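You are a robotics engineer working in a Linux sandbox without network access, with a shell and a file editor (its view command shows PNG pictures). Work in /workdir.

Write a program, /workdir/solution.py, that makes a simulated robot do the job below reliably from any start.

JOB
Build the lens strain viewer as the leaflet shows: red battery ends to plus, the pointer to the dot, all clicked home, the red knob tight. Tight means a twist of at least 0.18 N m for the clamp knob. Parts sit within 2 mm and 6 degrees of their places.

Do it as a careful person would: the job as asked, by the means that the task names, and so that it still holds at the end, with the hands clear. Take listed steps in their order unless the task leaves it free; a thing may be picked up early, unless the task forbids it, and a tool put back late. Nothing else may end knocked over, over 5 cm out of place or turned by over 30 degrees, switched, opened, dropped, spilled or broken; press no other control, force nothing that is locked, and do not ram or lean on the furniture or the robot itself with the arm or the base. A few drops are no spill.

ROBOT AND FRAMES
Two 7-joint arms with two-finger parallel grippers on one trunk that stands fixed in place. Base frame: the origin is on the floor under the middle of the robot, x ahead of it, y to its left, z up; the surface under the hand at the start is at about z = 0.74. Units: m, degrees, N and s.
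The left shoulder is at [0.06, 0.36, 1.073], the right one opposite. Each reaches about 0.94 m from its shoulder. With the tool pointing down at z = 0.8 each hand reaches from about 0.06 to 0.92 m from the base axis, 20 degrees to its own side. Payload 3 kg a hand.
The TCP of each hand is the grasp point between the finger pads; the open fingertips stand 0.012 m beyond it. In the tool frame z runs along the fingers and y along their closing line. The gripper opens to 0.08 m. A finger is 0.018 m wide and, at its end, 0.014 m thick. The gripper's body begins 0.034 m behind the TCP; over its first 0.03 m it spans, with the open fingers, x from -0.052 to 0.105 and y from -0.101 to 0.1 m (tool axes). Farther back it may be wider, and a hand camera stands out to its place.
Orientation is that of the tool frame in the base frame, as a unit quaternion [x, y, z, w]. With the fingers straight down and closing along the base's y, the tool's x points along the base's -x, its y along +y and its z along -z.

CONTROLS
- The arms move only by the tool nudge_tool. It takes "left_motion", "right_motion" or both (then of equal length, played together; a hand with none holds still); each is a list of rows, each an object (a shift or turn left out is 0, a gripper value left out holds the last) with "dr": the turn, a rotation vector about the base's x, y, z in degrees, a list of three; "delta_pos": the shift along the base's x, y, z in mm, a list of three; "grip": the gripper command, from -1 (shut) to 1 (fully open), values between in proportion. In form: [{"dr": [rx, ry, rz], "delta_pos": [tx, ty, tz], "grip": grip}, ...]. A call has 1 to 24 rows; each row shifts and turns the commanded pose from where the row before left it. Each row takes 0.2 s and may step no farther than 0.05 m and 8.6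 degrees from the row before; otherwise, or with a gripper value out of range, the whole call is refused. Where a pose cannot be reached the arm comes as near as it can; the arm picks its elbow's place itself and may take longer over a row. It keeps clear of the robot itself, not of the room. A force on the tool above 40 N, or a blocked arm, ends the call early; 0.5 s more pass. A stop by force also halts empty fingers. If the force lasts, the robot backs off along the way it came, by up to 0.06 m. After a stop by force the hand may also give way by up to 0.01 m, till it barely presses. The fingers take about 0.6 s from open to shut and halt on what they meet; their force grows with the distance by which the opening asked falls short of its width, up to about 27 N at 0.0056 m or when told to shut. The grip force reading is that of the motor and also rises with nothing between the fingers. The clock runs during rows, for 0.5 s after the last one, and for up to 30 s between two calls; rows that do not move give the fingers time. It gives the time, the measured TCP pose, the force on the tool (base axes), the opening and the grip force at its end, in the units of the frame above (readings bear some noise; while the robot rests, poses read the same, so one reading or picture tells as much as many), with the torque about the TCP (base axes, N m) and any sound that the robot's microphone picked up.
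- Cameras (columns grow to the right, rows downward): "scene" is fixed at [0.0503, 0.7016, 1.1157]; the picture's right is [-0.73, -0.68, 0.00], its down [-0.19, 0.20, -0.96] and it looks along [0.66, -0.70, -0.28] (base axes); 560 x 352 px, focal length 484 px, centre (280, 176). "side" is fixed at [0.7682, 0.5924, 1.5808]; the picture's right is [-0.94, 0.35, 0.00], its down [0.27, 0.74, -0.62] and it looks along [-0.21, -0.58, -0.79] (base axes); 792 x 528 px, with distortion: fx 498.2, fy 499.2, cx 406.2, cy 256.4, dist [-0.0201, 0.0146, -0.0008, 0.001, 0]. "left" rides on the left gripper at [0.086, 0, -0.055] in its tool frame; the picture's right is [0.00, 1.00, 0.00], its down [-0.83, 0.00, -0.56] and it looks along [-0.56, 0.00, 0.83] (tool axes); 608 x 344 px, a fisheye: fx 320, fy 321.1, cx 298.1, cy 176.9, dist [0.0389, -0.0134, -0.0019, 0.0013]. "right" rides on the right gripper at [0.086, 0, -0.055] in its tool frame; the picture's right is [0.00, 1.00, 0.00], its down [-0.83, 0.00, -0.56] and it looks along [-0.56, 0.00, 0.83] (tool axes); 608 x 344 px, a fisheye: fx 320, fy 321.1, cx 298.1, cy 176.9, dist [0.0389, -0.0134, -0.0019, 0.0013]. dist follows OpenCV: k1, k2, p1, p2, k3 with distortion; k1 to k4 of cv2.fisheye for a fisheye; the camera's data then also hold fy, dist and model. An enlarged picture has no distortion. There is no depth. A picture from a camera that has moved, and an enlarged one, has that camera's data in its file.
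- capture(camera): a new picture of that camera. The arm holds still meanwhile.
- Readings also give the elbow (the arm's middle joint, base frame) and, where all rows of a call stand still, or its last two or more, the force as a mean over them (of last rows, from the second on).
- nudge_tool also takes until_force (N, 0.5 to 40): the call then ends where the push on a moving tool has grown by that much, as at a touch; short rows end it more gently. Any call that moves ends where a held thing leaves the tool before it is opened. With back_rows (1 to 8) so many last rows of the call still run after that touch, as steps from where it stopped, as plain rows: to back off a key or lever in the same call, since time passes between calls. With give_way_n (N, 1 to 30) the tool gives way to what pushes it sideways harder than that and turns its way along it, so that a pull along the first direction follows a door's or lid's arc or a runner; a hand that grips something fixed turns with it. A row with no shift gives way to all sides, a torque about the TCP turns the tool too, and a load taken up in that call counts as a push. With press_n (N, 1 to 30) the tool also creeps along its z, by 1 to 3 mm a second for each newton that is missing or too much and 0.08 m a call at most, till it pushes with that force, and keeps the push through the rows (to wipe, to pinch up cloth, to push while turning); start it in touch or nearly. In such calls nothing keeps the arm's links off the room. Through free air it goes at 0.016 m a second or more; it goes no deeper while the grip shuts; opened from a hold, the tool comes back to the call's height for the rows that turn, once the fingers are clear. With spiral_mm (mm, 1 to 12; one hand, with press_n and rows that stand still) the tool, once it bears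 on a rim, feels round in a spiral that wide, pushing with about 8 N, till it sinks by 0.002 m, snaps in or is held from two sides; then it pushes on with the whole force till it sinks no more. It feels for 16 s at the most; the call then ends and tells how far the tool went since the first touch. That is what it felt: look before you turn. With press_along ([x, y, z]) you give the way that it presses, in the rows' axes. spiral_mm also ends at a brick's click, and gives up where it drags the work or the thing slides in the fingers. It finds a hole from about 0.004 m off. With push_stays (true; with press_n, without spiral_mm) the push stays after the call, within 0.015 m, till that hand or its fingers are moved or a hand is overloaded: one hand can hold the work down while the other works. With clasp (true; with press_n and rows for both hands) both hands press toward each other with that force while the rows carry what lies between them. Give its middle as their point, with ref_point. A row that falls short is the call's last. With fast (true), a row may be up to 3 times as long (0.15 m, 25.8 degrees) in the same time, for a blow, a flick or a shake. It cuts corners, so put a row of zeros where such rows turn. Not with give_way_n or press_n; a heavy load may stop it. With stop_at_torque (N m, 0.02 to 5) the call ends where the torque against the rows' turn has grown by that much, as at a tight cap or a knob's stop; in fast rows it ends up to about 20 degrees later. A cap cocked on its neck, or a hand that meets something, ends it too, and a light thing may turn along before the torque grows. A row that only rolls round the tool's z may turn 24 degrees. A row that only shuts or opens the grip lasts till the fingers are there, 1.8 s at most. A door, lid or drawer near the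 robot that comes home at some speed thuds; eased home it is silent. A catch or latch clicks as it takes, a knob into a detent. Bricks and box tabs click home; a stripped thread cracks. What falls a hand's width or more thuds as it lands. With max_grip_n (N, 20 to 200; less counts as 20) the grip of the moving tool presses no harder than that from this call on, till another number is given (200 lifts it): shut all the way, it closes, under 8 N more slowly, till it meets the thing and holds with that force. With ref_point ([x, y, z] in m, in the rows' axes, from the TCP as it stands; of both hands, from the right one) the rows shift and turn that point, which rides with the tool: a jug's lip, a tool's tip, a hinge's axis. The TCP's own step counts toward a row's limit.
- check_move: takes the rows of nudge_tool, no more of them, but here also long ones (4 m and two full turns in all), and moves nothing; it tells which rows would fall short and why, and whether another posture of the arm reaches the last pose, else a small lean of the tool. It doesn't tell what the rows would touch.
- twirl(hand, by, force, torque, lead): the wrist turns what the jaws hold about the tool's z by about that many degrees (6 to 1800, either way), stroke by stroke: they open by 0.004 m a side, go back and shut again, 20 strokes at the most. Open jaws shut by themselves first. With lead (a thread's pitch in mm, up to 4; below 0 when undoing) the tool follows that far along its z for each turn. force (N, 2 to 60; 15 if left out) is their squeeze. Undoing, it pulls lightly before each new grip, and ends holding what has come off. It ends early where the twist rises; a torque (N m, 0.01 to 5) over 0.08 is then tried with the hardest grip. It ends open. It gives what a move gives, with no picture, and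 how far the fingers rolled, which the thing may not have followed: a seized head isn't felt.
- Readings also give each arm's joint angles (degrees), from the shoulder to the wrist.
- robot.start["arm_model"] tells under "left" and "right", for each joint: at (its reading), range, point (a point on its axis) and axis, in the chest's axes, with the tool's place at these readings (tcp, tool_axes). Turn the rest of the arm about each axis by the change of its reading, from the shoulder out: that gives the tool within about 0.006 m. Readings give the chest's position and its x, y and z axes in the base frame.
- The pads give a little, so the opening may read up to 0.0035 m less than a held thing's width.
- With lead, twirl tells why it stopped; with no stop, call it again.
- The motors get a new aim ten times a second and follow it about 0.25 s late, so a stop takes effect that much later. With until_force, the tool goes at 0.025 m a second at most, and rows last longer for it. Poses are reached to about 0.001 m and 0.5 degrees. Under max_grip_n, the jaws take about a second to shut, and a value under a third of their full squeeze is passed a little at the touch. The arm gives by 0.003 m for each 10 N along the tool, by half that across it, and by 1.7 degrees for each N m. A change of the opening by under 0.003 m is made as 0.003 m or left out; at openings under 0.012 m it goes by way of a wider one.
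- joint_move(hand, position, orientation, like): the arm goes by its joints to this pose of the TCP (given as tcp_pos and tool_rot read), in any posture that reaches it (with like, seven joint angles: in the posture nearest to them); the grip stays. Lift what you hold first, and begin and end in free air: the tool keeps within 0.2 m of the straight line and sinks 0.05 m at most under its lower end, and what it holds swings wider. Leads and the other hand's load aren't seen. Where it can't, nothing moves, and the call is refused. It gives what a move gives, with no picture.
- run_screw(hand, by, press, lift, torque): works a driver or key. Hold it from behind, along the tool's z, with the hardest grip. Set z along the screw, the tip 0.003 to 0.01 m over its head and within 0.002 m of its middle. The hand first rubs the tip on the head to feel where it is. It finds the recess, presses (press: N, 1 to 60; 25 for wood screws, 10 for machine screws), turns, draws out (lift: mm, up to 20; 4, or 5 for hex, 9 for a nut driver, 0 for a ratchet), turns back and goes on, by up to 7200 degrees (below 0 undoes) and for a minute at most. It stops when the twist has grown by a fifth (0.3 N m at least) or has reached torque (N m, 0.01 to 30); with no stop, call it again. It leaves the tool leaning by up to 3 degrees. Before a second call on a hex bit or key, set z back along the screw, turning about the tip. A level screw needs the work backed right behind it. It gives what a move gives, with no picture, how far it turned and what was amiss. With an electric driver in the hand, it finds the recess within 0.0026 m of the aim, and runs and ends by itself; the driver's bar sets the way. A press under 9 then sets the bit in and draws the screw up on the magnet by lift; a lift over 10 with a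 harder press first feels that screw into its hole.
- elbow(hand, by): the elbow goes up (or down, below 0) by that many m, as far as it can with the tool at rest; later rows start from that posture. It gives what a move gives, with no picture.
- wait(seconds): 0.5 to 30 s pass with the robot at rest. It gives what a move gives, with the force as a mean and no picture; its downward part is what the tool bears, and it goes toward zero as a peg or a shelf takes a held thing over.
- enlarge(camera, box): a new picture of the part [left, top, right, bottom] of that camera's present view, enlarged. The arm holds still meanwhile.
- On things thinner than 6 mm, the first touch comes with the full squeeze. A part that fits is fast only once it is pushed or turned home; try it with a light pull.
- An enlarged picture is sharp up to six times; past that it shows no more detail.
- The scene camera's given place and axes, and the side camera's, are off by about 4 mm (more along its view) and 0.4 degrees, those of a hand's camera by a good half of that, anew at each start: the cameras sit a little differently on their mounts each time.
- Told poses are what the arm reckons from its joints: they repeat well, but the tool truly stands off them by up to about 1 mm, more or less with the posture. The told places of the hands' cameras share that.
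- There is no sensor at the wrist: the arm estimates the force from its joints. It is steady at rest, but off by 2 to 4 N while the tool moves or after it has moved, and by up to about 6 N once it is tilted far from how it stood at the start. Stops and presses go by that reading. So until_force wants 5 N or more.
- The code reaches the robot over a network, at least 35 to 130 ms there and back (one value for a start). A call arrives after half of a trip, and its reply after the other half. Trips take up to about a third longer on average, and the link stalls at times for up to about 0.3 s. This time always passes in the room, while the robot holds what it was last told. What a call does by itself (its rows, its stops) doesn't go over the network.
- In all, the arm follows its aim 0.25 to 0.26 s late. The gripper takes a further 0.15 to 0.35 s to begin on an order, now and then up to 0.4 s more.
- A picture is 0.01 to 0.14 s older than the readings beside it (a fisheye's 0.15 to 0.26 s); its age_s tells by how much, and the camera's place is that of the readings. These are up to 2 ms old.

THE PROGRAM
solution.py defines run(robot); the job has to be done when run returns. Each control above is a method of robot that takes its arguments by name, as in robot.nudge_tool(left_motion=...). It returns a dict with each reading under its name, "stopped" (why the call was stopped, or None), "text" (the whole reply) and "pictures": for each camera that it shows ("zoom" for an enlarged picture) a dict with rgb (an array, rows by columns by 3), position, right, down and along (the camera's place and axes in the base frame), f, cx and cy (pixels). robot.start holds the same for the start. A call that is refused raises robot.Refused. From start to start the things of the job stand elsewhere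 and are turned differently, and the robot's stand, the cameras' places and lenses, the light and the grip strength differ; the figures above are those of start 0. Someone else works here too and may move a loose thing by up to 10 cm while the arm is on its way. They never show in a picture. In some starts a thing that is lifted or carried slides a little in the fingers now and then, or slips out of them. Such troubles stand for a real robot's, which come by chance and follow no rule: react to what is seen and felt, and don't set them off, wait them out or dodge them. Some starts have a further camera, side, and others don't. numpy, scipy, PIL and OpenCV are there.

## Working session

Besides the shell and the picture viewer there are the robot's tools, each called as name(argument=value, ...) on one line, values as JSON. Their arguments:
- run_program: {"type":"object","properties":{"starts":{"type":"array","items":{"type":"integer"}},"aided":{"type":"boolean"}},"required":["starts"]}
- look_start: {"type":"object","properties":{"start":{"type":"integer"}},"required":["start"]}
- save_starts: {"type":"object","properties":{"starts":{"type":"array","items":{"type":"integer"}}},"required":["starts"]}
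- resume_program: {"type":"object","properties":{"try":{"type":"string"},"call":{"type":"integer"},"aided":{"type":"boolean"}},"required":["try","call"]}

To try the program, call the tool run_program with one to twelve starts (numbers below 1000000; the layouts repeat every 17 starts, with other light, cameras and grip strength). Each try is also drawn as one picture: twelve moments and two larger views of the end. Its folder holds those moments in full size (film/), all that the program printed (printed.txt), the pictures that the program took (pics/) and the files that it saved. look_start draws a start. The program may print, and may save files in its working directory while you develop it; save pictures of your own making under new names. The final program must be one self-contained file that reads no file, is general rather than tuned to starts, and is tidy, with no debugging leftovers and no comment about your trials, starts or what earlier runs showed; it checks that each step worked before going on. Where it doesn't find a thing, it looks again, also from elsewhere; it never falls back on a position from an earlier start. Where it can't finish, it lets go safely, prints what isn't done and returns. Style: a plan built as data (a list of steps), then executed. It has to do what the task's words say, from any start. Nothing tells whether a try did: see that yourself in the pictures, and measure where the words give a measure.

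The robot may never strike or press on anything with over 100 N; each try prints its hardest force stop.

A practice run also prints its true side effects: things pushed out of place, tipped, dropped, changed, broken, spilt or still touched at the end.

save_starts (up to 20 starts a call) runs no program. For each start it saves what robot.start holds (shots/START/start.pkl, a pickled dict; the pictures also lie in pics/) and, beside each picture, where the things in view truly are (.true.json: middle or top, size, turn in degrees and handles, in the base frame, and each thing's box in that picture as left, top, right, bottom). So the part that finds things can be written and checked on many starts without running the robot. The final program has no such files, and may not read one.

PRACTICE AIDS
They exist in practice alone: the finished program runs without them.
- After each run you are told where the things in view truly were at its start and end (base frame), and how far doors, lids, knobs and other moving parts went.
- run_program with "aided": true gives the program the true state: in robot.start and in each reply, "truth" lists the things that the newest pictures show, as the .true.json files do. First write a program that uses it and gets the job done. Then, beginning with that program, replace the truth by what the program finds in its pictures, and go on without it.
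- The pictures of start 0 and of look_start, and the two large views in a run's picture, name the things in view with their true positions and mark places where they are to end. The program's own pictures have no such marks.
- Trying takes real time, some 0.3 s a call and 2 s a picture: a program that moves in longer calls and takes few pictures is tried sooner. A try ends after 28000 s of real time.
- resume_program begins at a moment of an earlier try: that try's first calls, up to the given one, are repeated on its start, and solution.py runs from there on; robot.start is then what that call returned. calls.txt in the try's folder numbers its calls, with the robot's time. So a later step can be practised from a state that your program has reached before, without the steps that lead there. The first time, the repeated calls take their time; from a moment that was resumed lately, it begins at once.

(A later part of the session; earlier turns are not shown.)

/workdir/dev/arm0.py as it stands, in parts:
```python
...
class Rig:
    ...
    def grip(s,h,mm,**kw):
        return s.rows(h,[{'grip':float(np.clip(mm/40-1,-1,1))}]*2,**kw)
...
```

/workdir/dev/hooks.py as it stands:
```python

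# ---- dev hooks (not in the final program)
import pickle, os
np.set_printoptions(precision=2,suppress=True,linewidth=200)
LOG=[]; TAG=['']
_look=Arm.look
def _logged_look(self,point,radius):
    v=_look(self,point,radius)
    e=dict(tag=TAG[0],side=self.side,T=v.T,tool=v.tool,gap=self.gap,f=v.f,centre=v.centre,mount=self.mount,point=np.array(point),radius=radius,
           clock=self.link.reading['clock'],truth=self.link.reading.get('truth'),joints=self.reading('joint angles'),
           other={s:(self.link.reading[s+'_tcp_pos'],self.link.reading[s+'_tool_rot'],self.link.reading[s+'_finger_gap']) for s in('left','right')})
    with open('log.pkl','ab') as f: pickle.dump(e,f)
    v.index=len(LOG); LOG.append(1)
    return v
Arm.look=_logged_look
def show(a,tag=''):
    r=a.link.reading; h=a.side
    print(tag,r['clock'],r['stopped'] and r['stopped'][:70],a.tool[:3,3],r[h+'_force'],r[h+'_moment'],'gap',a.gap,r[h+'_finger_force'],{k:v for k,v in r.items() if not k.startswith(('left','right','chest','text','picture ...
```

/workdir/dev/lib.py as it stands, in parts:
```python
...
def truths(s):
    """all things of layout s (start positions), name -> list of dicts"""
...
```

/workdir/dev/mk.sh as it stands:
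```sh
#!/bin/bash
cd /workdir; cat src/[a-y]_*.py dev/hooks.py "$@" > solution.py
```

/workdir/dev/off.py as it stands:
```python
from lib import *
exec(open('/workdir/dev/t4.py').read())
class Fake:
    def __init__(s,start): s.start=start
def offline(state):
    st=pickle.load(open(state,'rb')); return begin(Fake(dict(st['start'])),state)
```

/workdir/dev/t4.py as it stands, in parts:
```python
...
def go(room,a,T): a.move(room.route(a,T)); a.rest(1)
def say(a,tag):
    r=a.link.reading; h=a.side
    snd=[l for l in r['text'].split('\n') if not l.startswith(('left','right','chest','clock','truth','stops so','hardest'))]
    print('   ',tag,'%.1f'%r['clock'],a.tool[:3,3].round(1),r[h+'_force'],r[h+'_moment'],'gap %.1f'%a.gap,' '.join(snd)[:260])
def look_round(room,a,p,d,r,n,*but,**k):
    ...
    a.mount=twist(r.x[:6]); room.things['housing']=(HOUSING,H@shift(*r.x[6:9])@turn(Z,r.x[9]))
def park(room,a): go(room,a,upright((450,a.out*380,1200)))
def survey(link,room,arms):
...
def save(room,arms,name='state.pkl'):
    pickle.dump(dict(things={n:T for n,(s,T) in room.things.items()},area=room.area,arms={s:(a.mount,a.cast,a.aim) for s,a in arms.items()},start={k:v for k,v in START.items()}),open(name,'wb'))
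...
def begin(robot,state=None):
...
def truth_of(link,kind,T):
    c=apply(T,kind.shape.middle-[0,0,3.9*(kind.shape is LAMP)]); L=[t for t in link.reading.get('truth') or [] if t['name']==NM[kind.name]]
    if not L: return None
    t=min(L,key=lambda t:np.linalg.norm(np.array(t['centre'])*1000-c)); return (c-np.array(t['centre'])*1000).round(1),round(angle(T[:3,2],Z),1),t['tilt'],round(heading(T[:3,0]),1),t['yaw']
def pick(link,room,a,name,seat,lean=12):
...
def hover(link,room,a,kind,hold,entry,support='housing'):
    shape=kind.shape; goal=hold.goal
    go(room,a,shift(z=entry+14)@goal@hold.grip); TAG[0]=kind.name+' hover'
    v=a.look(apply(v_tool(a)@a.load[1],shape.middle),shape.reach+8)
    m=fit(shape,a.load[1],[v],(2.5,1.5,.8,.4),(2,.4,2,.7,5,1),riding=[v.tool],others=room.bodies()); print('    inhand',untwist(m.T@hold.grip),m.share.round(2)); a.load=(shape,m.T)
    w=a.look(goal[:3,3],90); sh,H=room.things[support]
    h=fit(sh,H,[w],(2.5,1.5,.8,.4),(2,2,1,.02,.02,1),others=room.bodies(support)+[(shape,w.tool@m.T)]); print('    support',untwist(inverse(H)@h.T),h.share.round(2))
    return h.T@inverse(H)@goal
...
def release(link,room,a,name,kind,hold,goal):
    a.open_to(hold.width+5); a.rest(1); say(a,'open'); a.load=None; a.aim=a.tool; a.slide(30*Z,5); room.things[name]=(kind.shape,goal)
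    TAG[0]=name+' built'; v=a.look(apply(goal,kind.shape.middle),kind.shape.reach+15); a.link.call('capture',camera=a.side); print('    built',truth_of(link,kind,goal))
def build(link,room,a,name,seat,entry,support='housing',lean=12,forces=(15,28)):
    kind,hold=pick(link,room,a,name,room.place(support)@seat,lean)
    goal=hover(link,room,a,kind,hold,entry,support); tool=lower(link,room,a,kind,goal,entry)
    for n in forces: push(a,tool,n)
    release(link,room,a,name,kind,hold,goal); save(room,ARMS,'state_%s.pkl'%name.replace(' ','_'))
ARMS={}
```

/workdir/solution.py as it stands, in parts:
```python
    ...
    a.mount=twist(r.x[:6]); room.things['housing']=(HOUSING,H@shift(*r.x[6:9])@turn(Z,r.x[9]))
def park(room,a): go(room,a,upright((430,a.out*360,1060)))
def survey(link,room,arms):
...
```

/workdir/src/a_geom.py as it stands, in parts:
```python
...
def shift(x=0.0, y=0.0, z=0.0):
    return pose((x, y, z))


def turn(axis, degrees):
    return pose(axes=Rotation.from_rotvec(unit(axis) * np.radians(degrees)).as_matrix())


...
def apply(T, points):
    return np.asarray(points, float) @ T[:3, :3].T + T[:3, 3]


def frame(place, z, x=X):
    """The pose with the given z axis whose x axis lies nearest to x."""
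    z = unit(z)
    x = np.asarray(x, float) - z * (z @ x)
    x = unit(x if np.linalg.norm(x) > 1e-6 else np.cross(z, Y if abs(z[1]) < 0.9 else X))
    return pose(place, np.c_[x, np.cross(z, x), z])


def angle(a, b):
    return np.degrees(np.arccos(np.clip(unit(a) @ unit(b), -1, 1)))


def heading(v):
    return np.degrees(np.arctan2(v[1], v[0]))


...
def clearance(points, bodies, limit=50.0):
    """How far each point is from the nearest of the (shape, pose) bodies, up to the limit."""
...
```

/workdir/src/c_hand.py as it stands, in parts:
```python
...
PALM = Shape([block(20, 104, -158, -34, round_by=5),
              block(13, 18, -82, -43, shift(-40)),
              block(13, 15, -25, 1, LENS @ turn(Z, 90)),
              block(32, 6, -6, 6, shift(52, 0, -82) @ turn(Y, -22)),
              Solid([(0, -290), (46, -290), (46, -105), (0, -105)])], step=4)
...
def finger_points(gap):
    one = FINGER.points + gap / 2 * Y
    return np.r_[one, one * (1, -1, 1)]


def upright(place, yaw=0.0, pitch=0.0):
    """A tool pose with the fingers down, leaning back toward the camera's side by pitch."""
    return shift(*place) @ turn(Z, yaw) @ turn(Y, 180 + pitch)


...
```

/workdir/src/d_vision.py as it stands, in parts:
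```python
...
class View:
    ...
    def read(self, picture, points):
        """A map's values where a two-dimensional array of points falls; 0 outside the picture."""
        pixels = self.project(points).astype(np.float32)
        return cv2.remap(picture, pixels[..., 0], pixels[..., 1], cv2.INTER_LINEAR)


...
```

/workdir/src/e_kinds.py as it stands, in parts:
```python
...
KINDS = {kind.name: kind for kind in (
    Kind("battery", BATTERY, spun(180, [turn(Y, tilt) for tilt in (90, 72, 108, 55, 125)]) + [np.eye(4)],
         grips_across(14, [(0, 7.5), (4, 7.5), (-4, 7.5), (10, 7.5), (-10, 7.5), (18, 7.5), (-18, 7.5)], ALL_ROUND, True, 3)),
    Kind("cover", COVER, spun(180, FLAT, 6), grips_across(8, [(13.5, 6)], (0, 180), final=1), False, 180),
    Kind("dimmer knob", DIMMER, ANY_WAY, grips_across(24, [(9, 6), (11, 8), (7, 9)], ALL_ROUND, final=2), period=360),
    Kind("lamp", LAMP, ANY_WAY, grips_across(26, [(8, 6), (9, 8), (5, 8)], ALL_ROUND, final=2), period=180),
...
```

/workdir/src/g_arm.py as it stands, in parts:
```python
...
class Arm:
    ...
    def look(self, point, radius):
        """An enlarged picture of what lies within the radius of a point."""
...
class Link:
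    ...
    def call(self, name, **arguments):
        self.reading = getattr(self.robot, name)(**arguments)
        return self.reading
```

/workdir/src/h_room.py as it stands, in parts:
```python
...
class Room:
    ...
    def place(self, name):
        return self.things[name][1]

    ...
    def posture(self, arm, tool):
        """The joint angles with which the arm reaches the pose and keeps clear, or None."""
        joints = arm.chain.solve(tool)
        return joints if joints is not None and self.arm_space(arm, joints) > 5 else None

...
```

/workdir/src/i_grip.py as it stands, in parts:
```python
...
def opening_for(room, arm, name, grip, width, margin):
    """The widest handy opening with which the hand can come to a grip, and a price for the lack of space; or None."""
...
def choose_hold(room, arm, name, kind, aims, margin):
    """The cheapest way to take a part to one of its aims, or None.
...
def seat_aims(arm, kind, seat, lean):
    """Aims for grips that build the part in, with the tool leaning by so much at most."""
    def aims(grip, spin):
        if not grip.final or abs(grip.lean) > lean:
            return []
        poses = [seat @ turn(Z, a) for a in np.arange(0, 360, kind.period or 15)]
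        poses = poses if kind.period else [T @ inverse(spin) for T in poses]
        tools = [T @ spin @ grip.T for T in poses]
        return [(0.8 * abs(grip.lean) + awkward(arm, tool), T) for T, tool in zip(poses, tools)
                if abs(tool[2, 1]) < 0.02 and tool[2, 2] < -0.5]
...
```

View /workdir/pics/a.png

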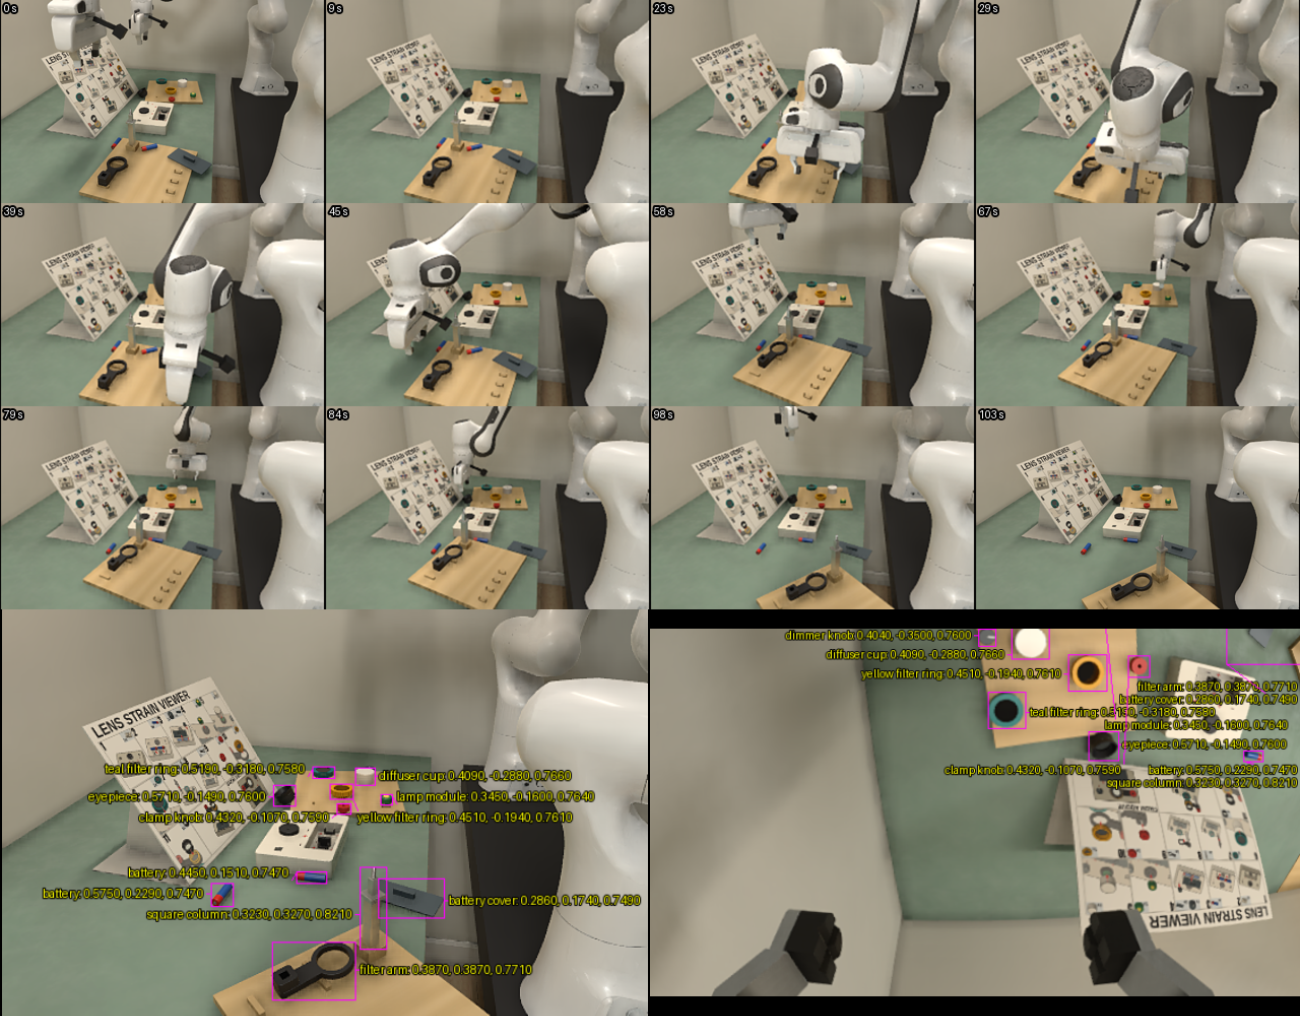

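```bash
cd /workdir
python - <<'E'
s=open('dev/t4.py').read()
s=s.replace("def park(room,a): go(room,a,upright((430,a.out*360,1060)))","def park(room,a): go(room,a,upright((450,a.out*380,1200)))")
open('dev/t4.py','w').write(s)
E
cat > dev/r.py <<'E'
def run(robot):
    link,room,arms=begin(robot); ARMS.update(arms); L,R=arms['left'],arms['right']
    survey(link,room,arms); save(room,arms)
    build(link,room,L,'battery 1',frame((-37,-28.5,-12.5),-Y),18)
    build(link,room,L,'battery 2',frame((-37,28.5,-12.5),-Y),18)
    build(link,room,L,'cover',shift(-37,0,-3.3)@turn(Z,90),3.3)
    park(room,L)
    build(link,room,R,'dimmer knob',shift(31,-66,1)@turn(Z,180),9)
E
cd dev; cat > d1.py <<'E'
from lib import *
for s in (9,8,2,11,15,1):
    TT=truths(s); print(s,[(n[:4]+n[-2:],*(np.array(t['centre'])*1000).astype(int).tolist(),t['tilt']) for n,L in TT.items() for t in L if n in('battery','battery cover','square column','dimmer knob','lamp module','eyepiece','viewer housing')])
E
python d1.py
```

```text
9 [('eyepce', 576, -187, 766, 0), ('battry', 421, 364, 759, 9), ('battry', 516, 182, 759, 9), ('batter', 526, 273, 761, 0), ('lample', 654, -350, 763, 0), ('squamn', 608, 192, 821, 0), ('dimmob', 651, -213, 760, 0), ('viewng', 579, 5, 764, 0)]
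8 [('eyepce', 593, -370, 766, 0), ('battry', 517, 164, 759, 0), ('battry', 596, 180, 759, 0), ('batter', 563, 311, 761, 0), ('lample', 771, -210, 751, 180), ('squamn', 649, 181, 821, 0), ('dimmob', 668, -254, 760, 0), ('viewng', 629, 5, 764, 0)]
2 [('eyepce', 559, -331, 766, 0), ('battry', 468, 324, 759, 0), ('battry', 502, 216, 759, 0), ('batter', 529, 451, 761, 0), ('lample', 720, -161, 763, 0), ('squamn', 642, 263, 821, 0), ('dimmob', 543, -123, 760, 0), ('viewng', 629, 55, 764, 0)]
11 [('eyepce', 534, -379, 766, 0), ('battry', 541, 386, 759, 9), ('battry', 703, 159, 755, 25), ('batter', 480, 171, 761, 0), ('lample', 572, -161, 763, 0), ('squamn', 647, 210, 821, 0), ('dimmob', 647, -407, 752, 90), ('viewng', 629, 5, 764, 0)]
15 [('eyepce', 669, -274, 766, 0), ('battry', 704, 276, 759, 0), ('battry', 493, 228, 759, 0), ('batter', 559, 413, 761, 0), ('lample', 713, -196, 763, 0), ('squamn', 654, 259, 821, 0), ('dimmob', 735, -285, 753, 43), ('viewng', 629, 55, 764, 0)]
1 [('eyepce', 672, -314, 766, 0), ('battry', 661, 478, 747, 144), ('battry', 612, 119, 747, 124), ('batter', 468, 420, 757, 22), ('lample', 663, -472, 751, 180), ('squamn', 669, 205, 821, 0), ('dimmob', 542, -212, 760, 0), ('viewng', 629, 5, 764, 0)]
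```

```bash
cd /workdir; dev/mk.sh dev/t4.py dev/r.py
```

```text
(no output)
```

run_program(starts=[15], aided=true)

```text
start 15: the program crashed; ended at 186 s after 96 calls; force stops 0; side effects: none; picture: runs/015_start15/film.png
truly, at the start (base frame, m): diffuser cup middle [0.489, -0.202, 0.766], turned 102.0 degrees; teal filter ring middle [0.467, -0.317, 0.756], turned -93.0 degrees; filter arm middle [0.655, 0.381, 0.771], turned -88.0 degrees; yellow filter ring middle [0.71, -0.093, 0.757], turned -88.0 degrees; eyepiece middle [0.669, -0.274, 0.766], turned -44.0 degrees; battery middle [0.704, 0.276, 0.759], turned 171.0 degrees; battery middle [0.493, 0.228, 0.759], turned -28.0 degrees; battery cover middle [0.559, 0.413, 0.761], turned -111.0 degrees; lamp module middle [0.713, -0.196, 0.763], turned 19.0 degrees; square column middle [0.654, 0.259, 0.821], turned -88.0 degrees; clamp knob middle [0.634, -0.108, 0.759], turned -72.0 degrees; dimmer knob middle [0.735, -0.285, 0.753], turned 45.0 degrees; left strain viewer parts board middle [0.581, 0.336, 0.755], turned -88.0 degrees; right strain viewer parts board middle [0.599, -0.225, 0.75], turned -90.0 degrees; viewer housing middle [0.629, 0.055, 0.764], turned -90.0 degrees
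truly, at the end (base frame, m): diffuser cup middle [0.489, -0.202, 0.766], turned 102.0 degrees; teal filter ring middle [0.467, -0.317, 0.756], turned -93.0 degrees; filter arm middle [0.655, 0.381, 0.771], turned -88.0 degrees; yellow filter ring middle [0.71, -0.093, 0.757], turned -88.0 degrees; eyepiece middle [0.669, -0.274, 0.766], turned -44.0 degrees; battery middle [0.704, 0.274, 0.759], turned 171.0 degrees; battery middle [0.592, 0.027, 0.766], turned -90.0 degrees; battery cover middle [0.559, 0.413, 0.761], turned -111.0 degrees; lamp module middle [0.713, -0.196, 0.763], turned 19.0 degrees; square column middle [0.654, 0.259, 0.821], turned -88.0 degrees; clamp knob middle [0.634, -0.108, 0.759], turned -72.0 degrees; dimmer knob middle [0.735, -0.285, 0.753], turned 45.0 degrees; viewer housing middle [0.629, 0.055, 0.764], turned -90.0 degrees; right strain viewer parts board middle [0.599, -0.225, 0.75], turned -90.0 degrees; left strain viewer parts board middle [0.581, 0.336, 0.755], turned -88.0 degrees; strain viewer leaflet middle [0.929, -0.044, 0.873], turned -92.0 degrees
ob [ 730.  -284.9  746.1  -20.8   39.   -44.6] 0.88
battery 1
    fit 0.83 0.82 [ 0.07 -0.    0.05  0.01  0.18 -0.  ] open 32 (array([ 0.8,  0. , -0.5]), np.float64(89.7), 0, np.float64(152.3), -28.0)
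    down 164.0 [493.7 228.3 765.6] [0.6, 1.8, 0.0] [-0.36, 0.0, -0.03] gap 31.5 
    shut 166.1 [493.7 228.4 765.7] [0.7, 1.9, 0.0] [-0.36, -0.01, -0.02] gap 12.9 
    lift 167.4 [493.7 228.4 790.5] [-0.1, 0.9, -2.2] [-0.19, -0.04, -0.08] gap 12.9 
    inhand [ 0.35  0.08 -0.57 -0.   -0.55  0.18] 0.76
    support [ 0.78 -0.52 -0.47  0.   -0.   -0.23] 0.87
    above 173.0 [592.8  26.1 792.7] [0.0, 1.0, 0.3] [-0.23, -0.08, 0.01] gap 12.9 
    touch 3.9 175.7 [592.7  26.1 776.1] [0.7, -1.2, -2.5] [0.03, 0.06, 0.11] gap 12.9 stopped in row 11 (left hand): the force on the tool changed by as much as was asked; the commanded pose now lies on the row's line, as far along as the tool got
    press 15: 0.5 178.4 [593.1  25.9 772.7] [-7.3, 3.9, 14.6] [0.0, 0.07, -0.02] gap 12.9 heard: snap
    press 28: -1.6 180.9 [593.1  25.7 770.6] [-11.3, 6.2, 27.2] [-0.1, 0.0, -0.03] gap 12.9 
    open 184.2 [592.6  25.6 772. ] [-1.3, 0.4, 0.8] [0.01, 0.01, 0.07] gap 18.5 
    built (array([ 0.7, -0.8, -0.7]), np.float64(90.0), 1, np.float64(-179.0), -90.0)
battery 2
Traceback (most recent call last):
  File "solution.py", line 1286, in run
    build(link,room,L,'battery 2',frame((-37,28.5,-12.5),-Y),18)
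    ~~~~~^^^^^^^^^^^^^^^^^^^^^^^^^^^^^^^^^^^^^^^^^^^^^^^^^^^^^^^
  File "solution.py", line 1277, in build
    kind,hold=pick(link,room,a,name,room.place(support)@seat,lean)
              ~~~~^^^^^^^^^^^^^^^^^^^^^^^^^^^^^^^^^^^^^^^^^^^^^^^^
  File "solution.py", line 1246, in pick
    vs=look_round(room,a,p,150+1.2*shape.reach,shape.reach+25,2,name)
  File "solution.py", line 1193, in look_round
    for T in room.vantages(a,p,d,n,*but,**k): go(room,a,T); vs.append(a.look(p,r))
             ~~~~~~~~~~~~~^^^^^^^^^^^^^^^^^^
  File "solution.py", line 1083, in vantages
    chosen, joints = [], arm.reading("joint angles")
                         ~~~~~~~~~~~^^^^^^^^^^^^^^^^
  File "solution.py", line 911, in reading
    return np.array(self.link.reading[f"{self.side}_{name}"], float)
                    ~~~~~~~~~~~~~~~~~^^^^^^^^^^^^^^^^^^^^^^^
KeyError: 'left_joint angles'
```

```bash
cd /workdir; tail -4 runs/015_start15/calls.txt | cut -c1-150; ls runs/015_start15; head -16 runs/015_start15/printed.txt
python - <<'E'
s=open('dev/t4.py').read()
s=s.replace("a.link.call('capture',camera=a.side); print('    built',truth_of(link,kind,goal))","print('    built',truth_of(link,kind,goal))")
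s=s.replace("return (c-np.array(t['centre'])*1000).round(1),round(angle(T[:3,2],Z),1),t['tilt'],round(heading(T[:3,0]),1),t['yaw']","return '%s tilt %.1f/%s yaw %.1f/%s'%((c-np.array(t['centre'])*1000).round(1),angle(T[:3,2],Z),t['tilt'],heading(T[:3,0]),t['yaw'])")
s=s.replace("""    v=a.look(apply(v_tool""","""    v=a.look(apply(v_tool""").replace("' '.join(snd)[:260]","' '.join(snd).replace('the force on the tool changed by as much as was asked; the commanded pose now lies on the row\\'s line, as far along as the tool got','force')[:300]")
open('dev/t4.py','w').write(s)
E
cat > dev/r.py <<'E'
def run(robot):
    link,room,arms=begin(robot,'/workdir/runs/015_start15/state_battery_1.pkl'); ARMS.update(arms); L,R=arms['left'],arms['right']
    build(link,room,L,'battery 2',frame((-37,28.5,-12.5),-Y),18,forces=(20,))
    build(link,room,L,'cover',shift(-37,0,-3.3)@turn(Z,90),3.3)
    park(room,L)
    build(link,room,R,'dimmer knob',shift(31,-66,1)@turn(Z,180),9,lean=24)
E
dev/mk.sh dev/t4.py dev/r.py
```

```text
93 184.2 s nudge_tool
94 185.9 s nudge_tool
95 185.9 s enlarge
96 186.0 s capture
calls.txt
film
film.png
log.pkl
pics
printed.txt
solution.py
state.pkl
state_battery_1.pkl
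calib left [ 0.53  0.73  3.39  0.   -0.   -0.01  1.83 -1.14  0.12  0.02] 4.267594831565281
H [629.44  55.1  778.12   0.     0.    -0.15]
calib right [-0.34 -0.2   2.61  0.25 -0.04 -0.03 -0.46  0.08  0.1   0.25] 1.8791890474664708
H [628.98  55.18 778.22   0.     0.     0.09]
filter arm [653.9 421.6 757.1  -0.6  -0.3 -88.3] 0.79
cover [559.2 412.4 750.9   1.2   0.6  69.1] 0.84
battery 1 [492.7 228.3 758.3 110.6 -27.2 112.2] 0.96
battery 2 [ 704.7  275.   758.  -122.9    8.3  120.9] 0.95
eyepiece [ 668.6 -273.7  751.6    0.4    0.9   68.7] 0.92
teal ring [ 469.9 -317.   750.     3.4  -23.4  -14.9] 0.86
yellow ring [708.7 -97.  748.6 -17.   24.9  86. ] 0.90
diffuser cup [ 481.3 -196.2  756.1    4.3   31.9  -49.1] 0.62
clamp knob [ 633.9 -107.2  750.9    2.9    2.9 -153.7] 0.76
lamp [ 712.9 -196.1  759.3   -4.    -1.4  -16.4] 0.76
dimmer knob [ 730.  -284.9  746.1  -20.8   39.   -44.6] 0.88
battery 1
```

resume_program(try="015_start15", call=94, aided=true)

```text
start 15: the program crashed; ended at 196 s after 6 calls; force stops 0; side effects: none; picture: runs/016_start15/film.png
truly, at the start (base frame, m): diffuser cup middle [0.489, -0.202, 0.766], turned 102.0 degrees; teal filter ring middle [0.467, -0.317, 0.756], turned -93.0 degrees; filter arm middle [0.655, 0.381, 0.771], turned -88.0 degrees; yellow filter ring middle [0.71, -0.093, 0.757], turned -88.0 degrees; eyepiece middle [0.669, -0.274, 0.766], turned -44.0 degrees; battery middle [0.704, 0.276, 0.759], turned 171.0 degrees; battery middle [0.493, 0.228, 0.759], turned -28.0 degrees; battery cover middle [0.559, 0.413, 0.761], turned -111.0 degrees; lamp module middle [0.713, -0.196, 0.763], turned 19.0 degrees; square column middle [0.654, 0.259, 0.821], turned -88.0 degrees; clamp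 knob middle [0.634, -0.108, 0.759], turned -72.0 degrees; dimmer knob middle [0.735, -0.285, 0.753], turned 45.0 degrees; left strain viewer parts board middle [0.581, 0.336, 0.755], turned -88.0 degrees; right strain viewer parts board middle [0.599, -0.225, 0.75], turned -90.0 degrees; viewer housing middle [0.629, 0.055, 0.764], turned -90.0 degrees
truly, at the end (base frame, m): diffuser cup middle [0.489, -0.202, 0.766], turned 102.0 degrees; teal filter ring middle [0.467, -0.317, 0.756], turned -93.0 degrees; filter arm middle [0.655, 0.381, 0.771], turned -88.0 degrees; yellow filter ring middle [0.71, -0.093, 0.757], turned -88.0 degrees; eyepiece middle [0.669, -0.274, 0.766], turned -44.0 degrees; battery middle [0.704, 0.274, 0.759], turned 171.0 degrees; battery middle [0.592, 0.027, 0.766], turned -90.0 degrees; battery cover middle [0.559, 0.413, 0.761], turned -111.0 degrees; lamp module middle [0.713, -0.196, 0.763], turned 19.0 degrees; square column middle [0.654, 0.259, 0.821], turned -88.0 degrees; clamp knob middle [0.634, -0.108, 0.759], turned -72.0 degrees; dimmer knob middle [0.735, -0.285, 0.753], turned 45.0 degrees; left strain viewer parts board middle [0.581, 0.336, 0.755], turned -88.0 degrees; viewer housing middle [0.629, 0.055, 0.764], turned -90.0 degrees; strain viewer leaflet middle [0.929, -0.044, 0.873], turned -92.0 degrees
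battery 2
Traceback (most recent call last):
  File "solution.py", line 1284, in run
    build(link,room,L,'battery 2',frame((-37,28.5,-12.5),-Y),18,forces=(20,))
    ~~~~~^^^^^^^^^^^^^^^^^^^^^^^^^^^^^^^^^^^^^^^^^^^^^^^^^^^^^^^^^^^^^^^^^^^^
  File "solution.py", line 1277, in build
    kind,hold=pick(link,room,a,name,room.place(support)@seat,lean)
              ~~~~^^^^^^^^^^^^^^^^^^^^^^^^^^^^^^^^^^^^^^^^^^^^^^^^
  File "solution.py", line 1250, in pick
    tool=m.T@hold.grip; way=way_in(tool); a.open_to(hold.opening); go(room,a,shift(*-40*way)@tool)
             ^^^^^^^^^
AttributeError: 'NoneType' object has no attribute 'grip'
```

```bash
cd /workdir/dev; sed -i "s/def build(link,room,a,name,seat,entry,support='housing',lean=12/def build(link,room,a,name,seat,entry,support='housing',lean=36/" t4.py; cat > d1.py <<'E'
from off import *
import time
link,room,arms=offline('/workdir/runs/015_start15/state_battery_1.pkl'); L=arms['left']; R=arms['right']; H=room.place('housing')
for a,name,seat in((L,'battery 2',frame((-37,28.5,-12.5),-Y)),(L,'cover',shift(-37,0,-3.3)@turn(Z,90)),(R,'dimmer knob',shift(31,-66,1)@turn(Z,180)),(R,'lamp',shift(31,0,7.7)),(R,'diffuser cup',shift(31)),(R,'teal ring',shift(31,0,19)),(L,'column',shift(31,68,-15.7)),(L,'filter arm',shift(31,68,80.5)@turn(Z,-90)),(R,'clamp knob',shift(31,68,104.5)),(R,'yellow ring',shift(31,0,82.5)),(R,'eyepiece',shift(31,0,94.5))):
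    k=KINDS[name.rstrip(' 12')]; t=time.time(); h=choose_hold(room,a,name,k,seat_aims(a,k,H@seat,36),1.0)
    if h is None: print(name,None,'%.1fs'%(time.time()-t))
    else:
        t1=room.place(name)@h.grip; t2=h.goal@h.grip
        print(name,'open',h.opening,'pick tilt %.0f yaw %.0f; seat tilt %.0f yaw %.0f'%(angle(t1[:3,2],-Z),heading(t1[:3,1])-90,angle(t2[:3,2],-Z),heading(t2[:3,1])-90),h.grip[:3,3].round(1),'%.1fs'%(time.time()-t))
    room.things[name]=(k.shape,H@seat)
E
python d1.py
```

```text
battery 2 None 0.9s
cover open 26 pick tilt 1 yaw -111; seat tilt 0 yaw -90 [ 0.  -0.  19.5] 0.0s
dimmer knob open 42 pick tilt 25 yaw 5; seat tilt 18 yaw -128 [-1.5 -1.9 18.6] 0.2s
lamp open 44 pick tilt 4 yaw 41; seat tilt 0 yaw 57 [-0. -0. 14.] 0.1s
diffuser cup open 64 pick tilt 31 yaw -33; seat tilt 0 yaw 45 [-0. -0. 22.] 0.3s
teal ring open 73 pick tilt 18 yaw 1; seat tilt 6 yaw 45 [ 0.6  0.2 14. ] 0.4s
column open 28 pick tilt 0 yaw -88; seat tilt 0 yaw -90 [  0.   0. 111.] 0.0s
filter arm open 43 pick tilt 1 yaw -88; seat tilt 0 yaw -90 [-0.  0. 23.] 0.0s
clamp knob open 46 pick tilt 3 yaw 56; seat tilt 0 yaw 45 [ 0.  0. 16.] 0.4s
yellow ring open 70 pick tilt 27 yaw 78; seat tilt 0 yaw 45 [-0.   0.  21.5] 0.4s
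eyepiece open 66 pick tilt 1 yaw 39; seat tilt 0 yaw 45 [-0.   0.  30.5] 0.4s
```

```bash
cd /workdir/dev; cat > d1.py <<'E'
from off import *
link,room,arms=offline('/workdir/runs/015_start15/state_battery_1.pkl'); L=arms['left']; H=room.place('housing')
name='battery 2'; k=KINDS['battery']; seat=H@frame((-37,28.5,-12.5),-Y); T=room.place(name); spin=turn(Z,heading(T[2,:2])); aims=seat_aims(L,k,seat,36)
def worst(t,gap):
    P=apply(t,np.r_[finger_points(gap),PALM.points]); o=[(clearance(P,[b]).min(),n) for n,b in room.things.items() if n!=name]; d,n=min(o); return '%s %.1f'%(n,d)
for g in k.grips:
    tool=T@spin@g.T
    if g.cost==0 and abs(tool[2,1])<.05 and tool[2,2]<-.75 and g.lean%12==0:
        A=aims(g,spin); print(g.lean,round(heading(tool[:3,1])-90),opening_for(room,L,name,spin@g.T,14,1),worst(tool,22),room.posture(L,tool) is not None,[(round(heading((G@spin@g.T)[:3,1])-90),worst(G@spin@g.T,19),room.posture(L,G@spin@g.T) is not None) for _,G in A])
E
python d1.py
```

```text
-36.0 -9 None left board -6.0 True [(-270, 'housing -12.8', False)]
-24.0 -9 None column -7.0 True [(-270, 'housing -2.0', False)]
-12.0 -9 None column -3.0 True [(-270, 'housing -0.2', False)]
0.0 -9 None column 0.2 True [(-270, 'housing 0.4', False)]
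12.0 -9 None left board -0.2 True [(-270, 'housing -0.2', True)]
24.0 -9 None left board -1.8 True [(-270, 'housing -1.0', True)]
36.0 -9 None left board -3.0 True [(-270, 'housing -2.6', True)]
-36.0 -189 None left board -3.0 True [(-90, 'housing -2.6', True)]
-24.0 -189 None left board -1.8 True [(-90, 'housing -1.0', True)]
-12.0 -189 None column -1.5 True [(-90, 'housing -0.2', True)]
0.0 -189 None column -3.0 True [(-90, 'housing 0.4', True)]
12.0 -189 None column -3.0 True [(-90, 'housing -0.2', True)]
24.0 -189 None column -7.0 True [(-90, 'housing -1.0', True)]
36.0 -189 None column -6.0 True [(-90, 'housing -2.6', True)]
```

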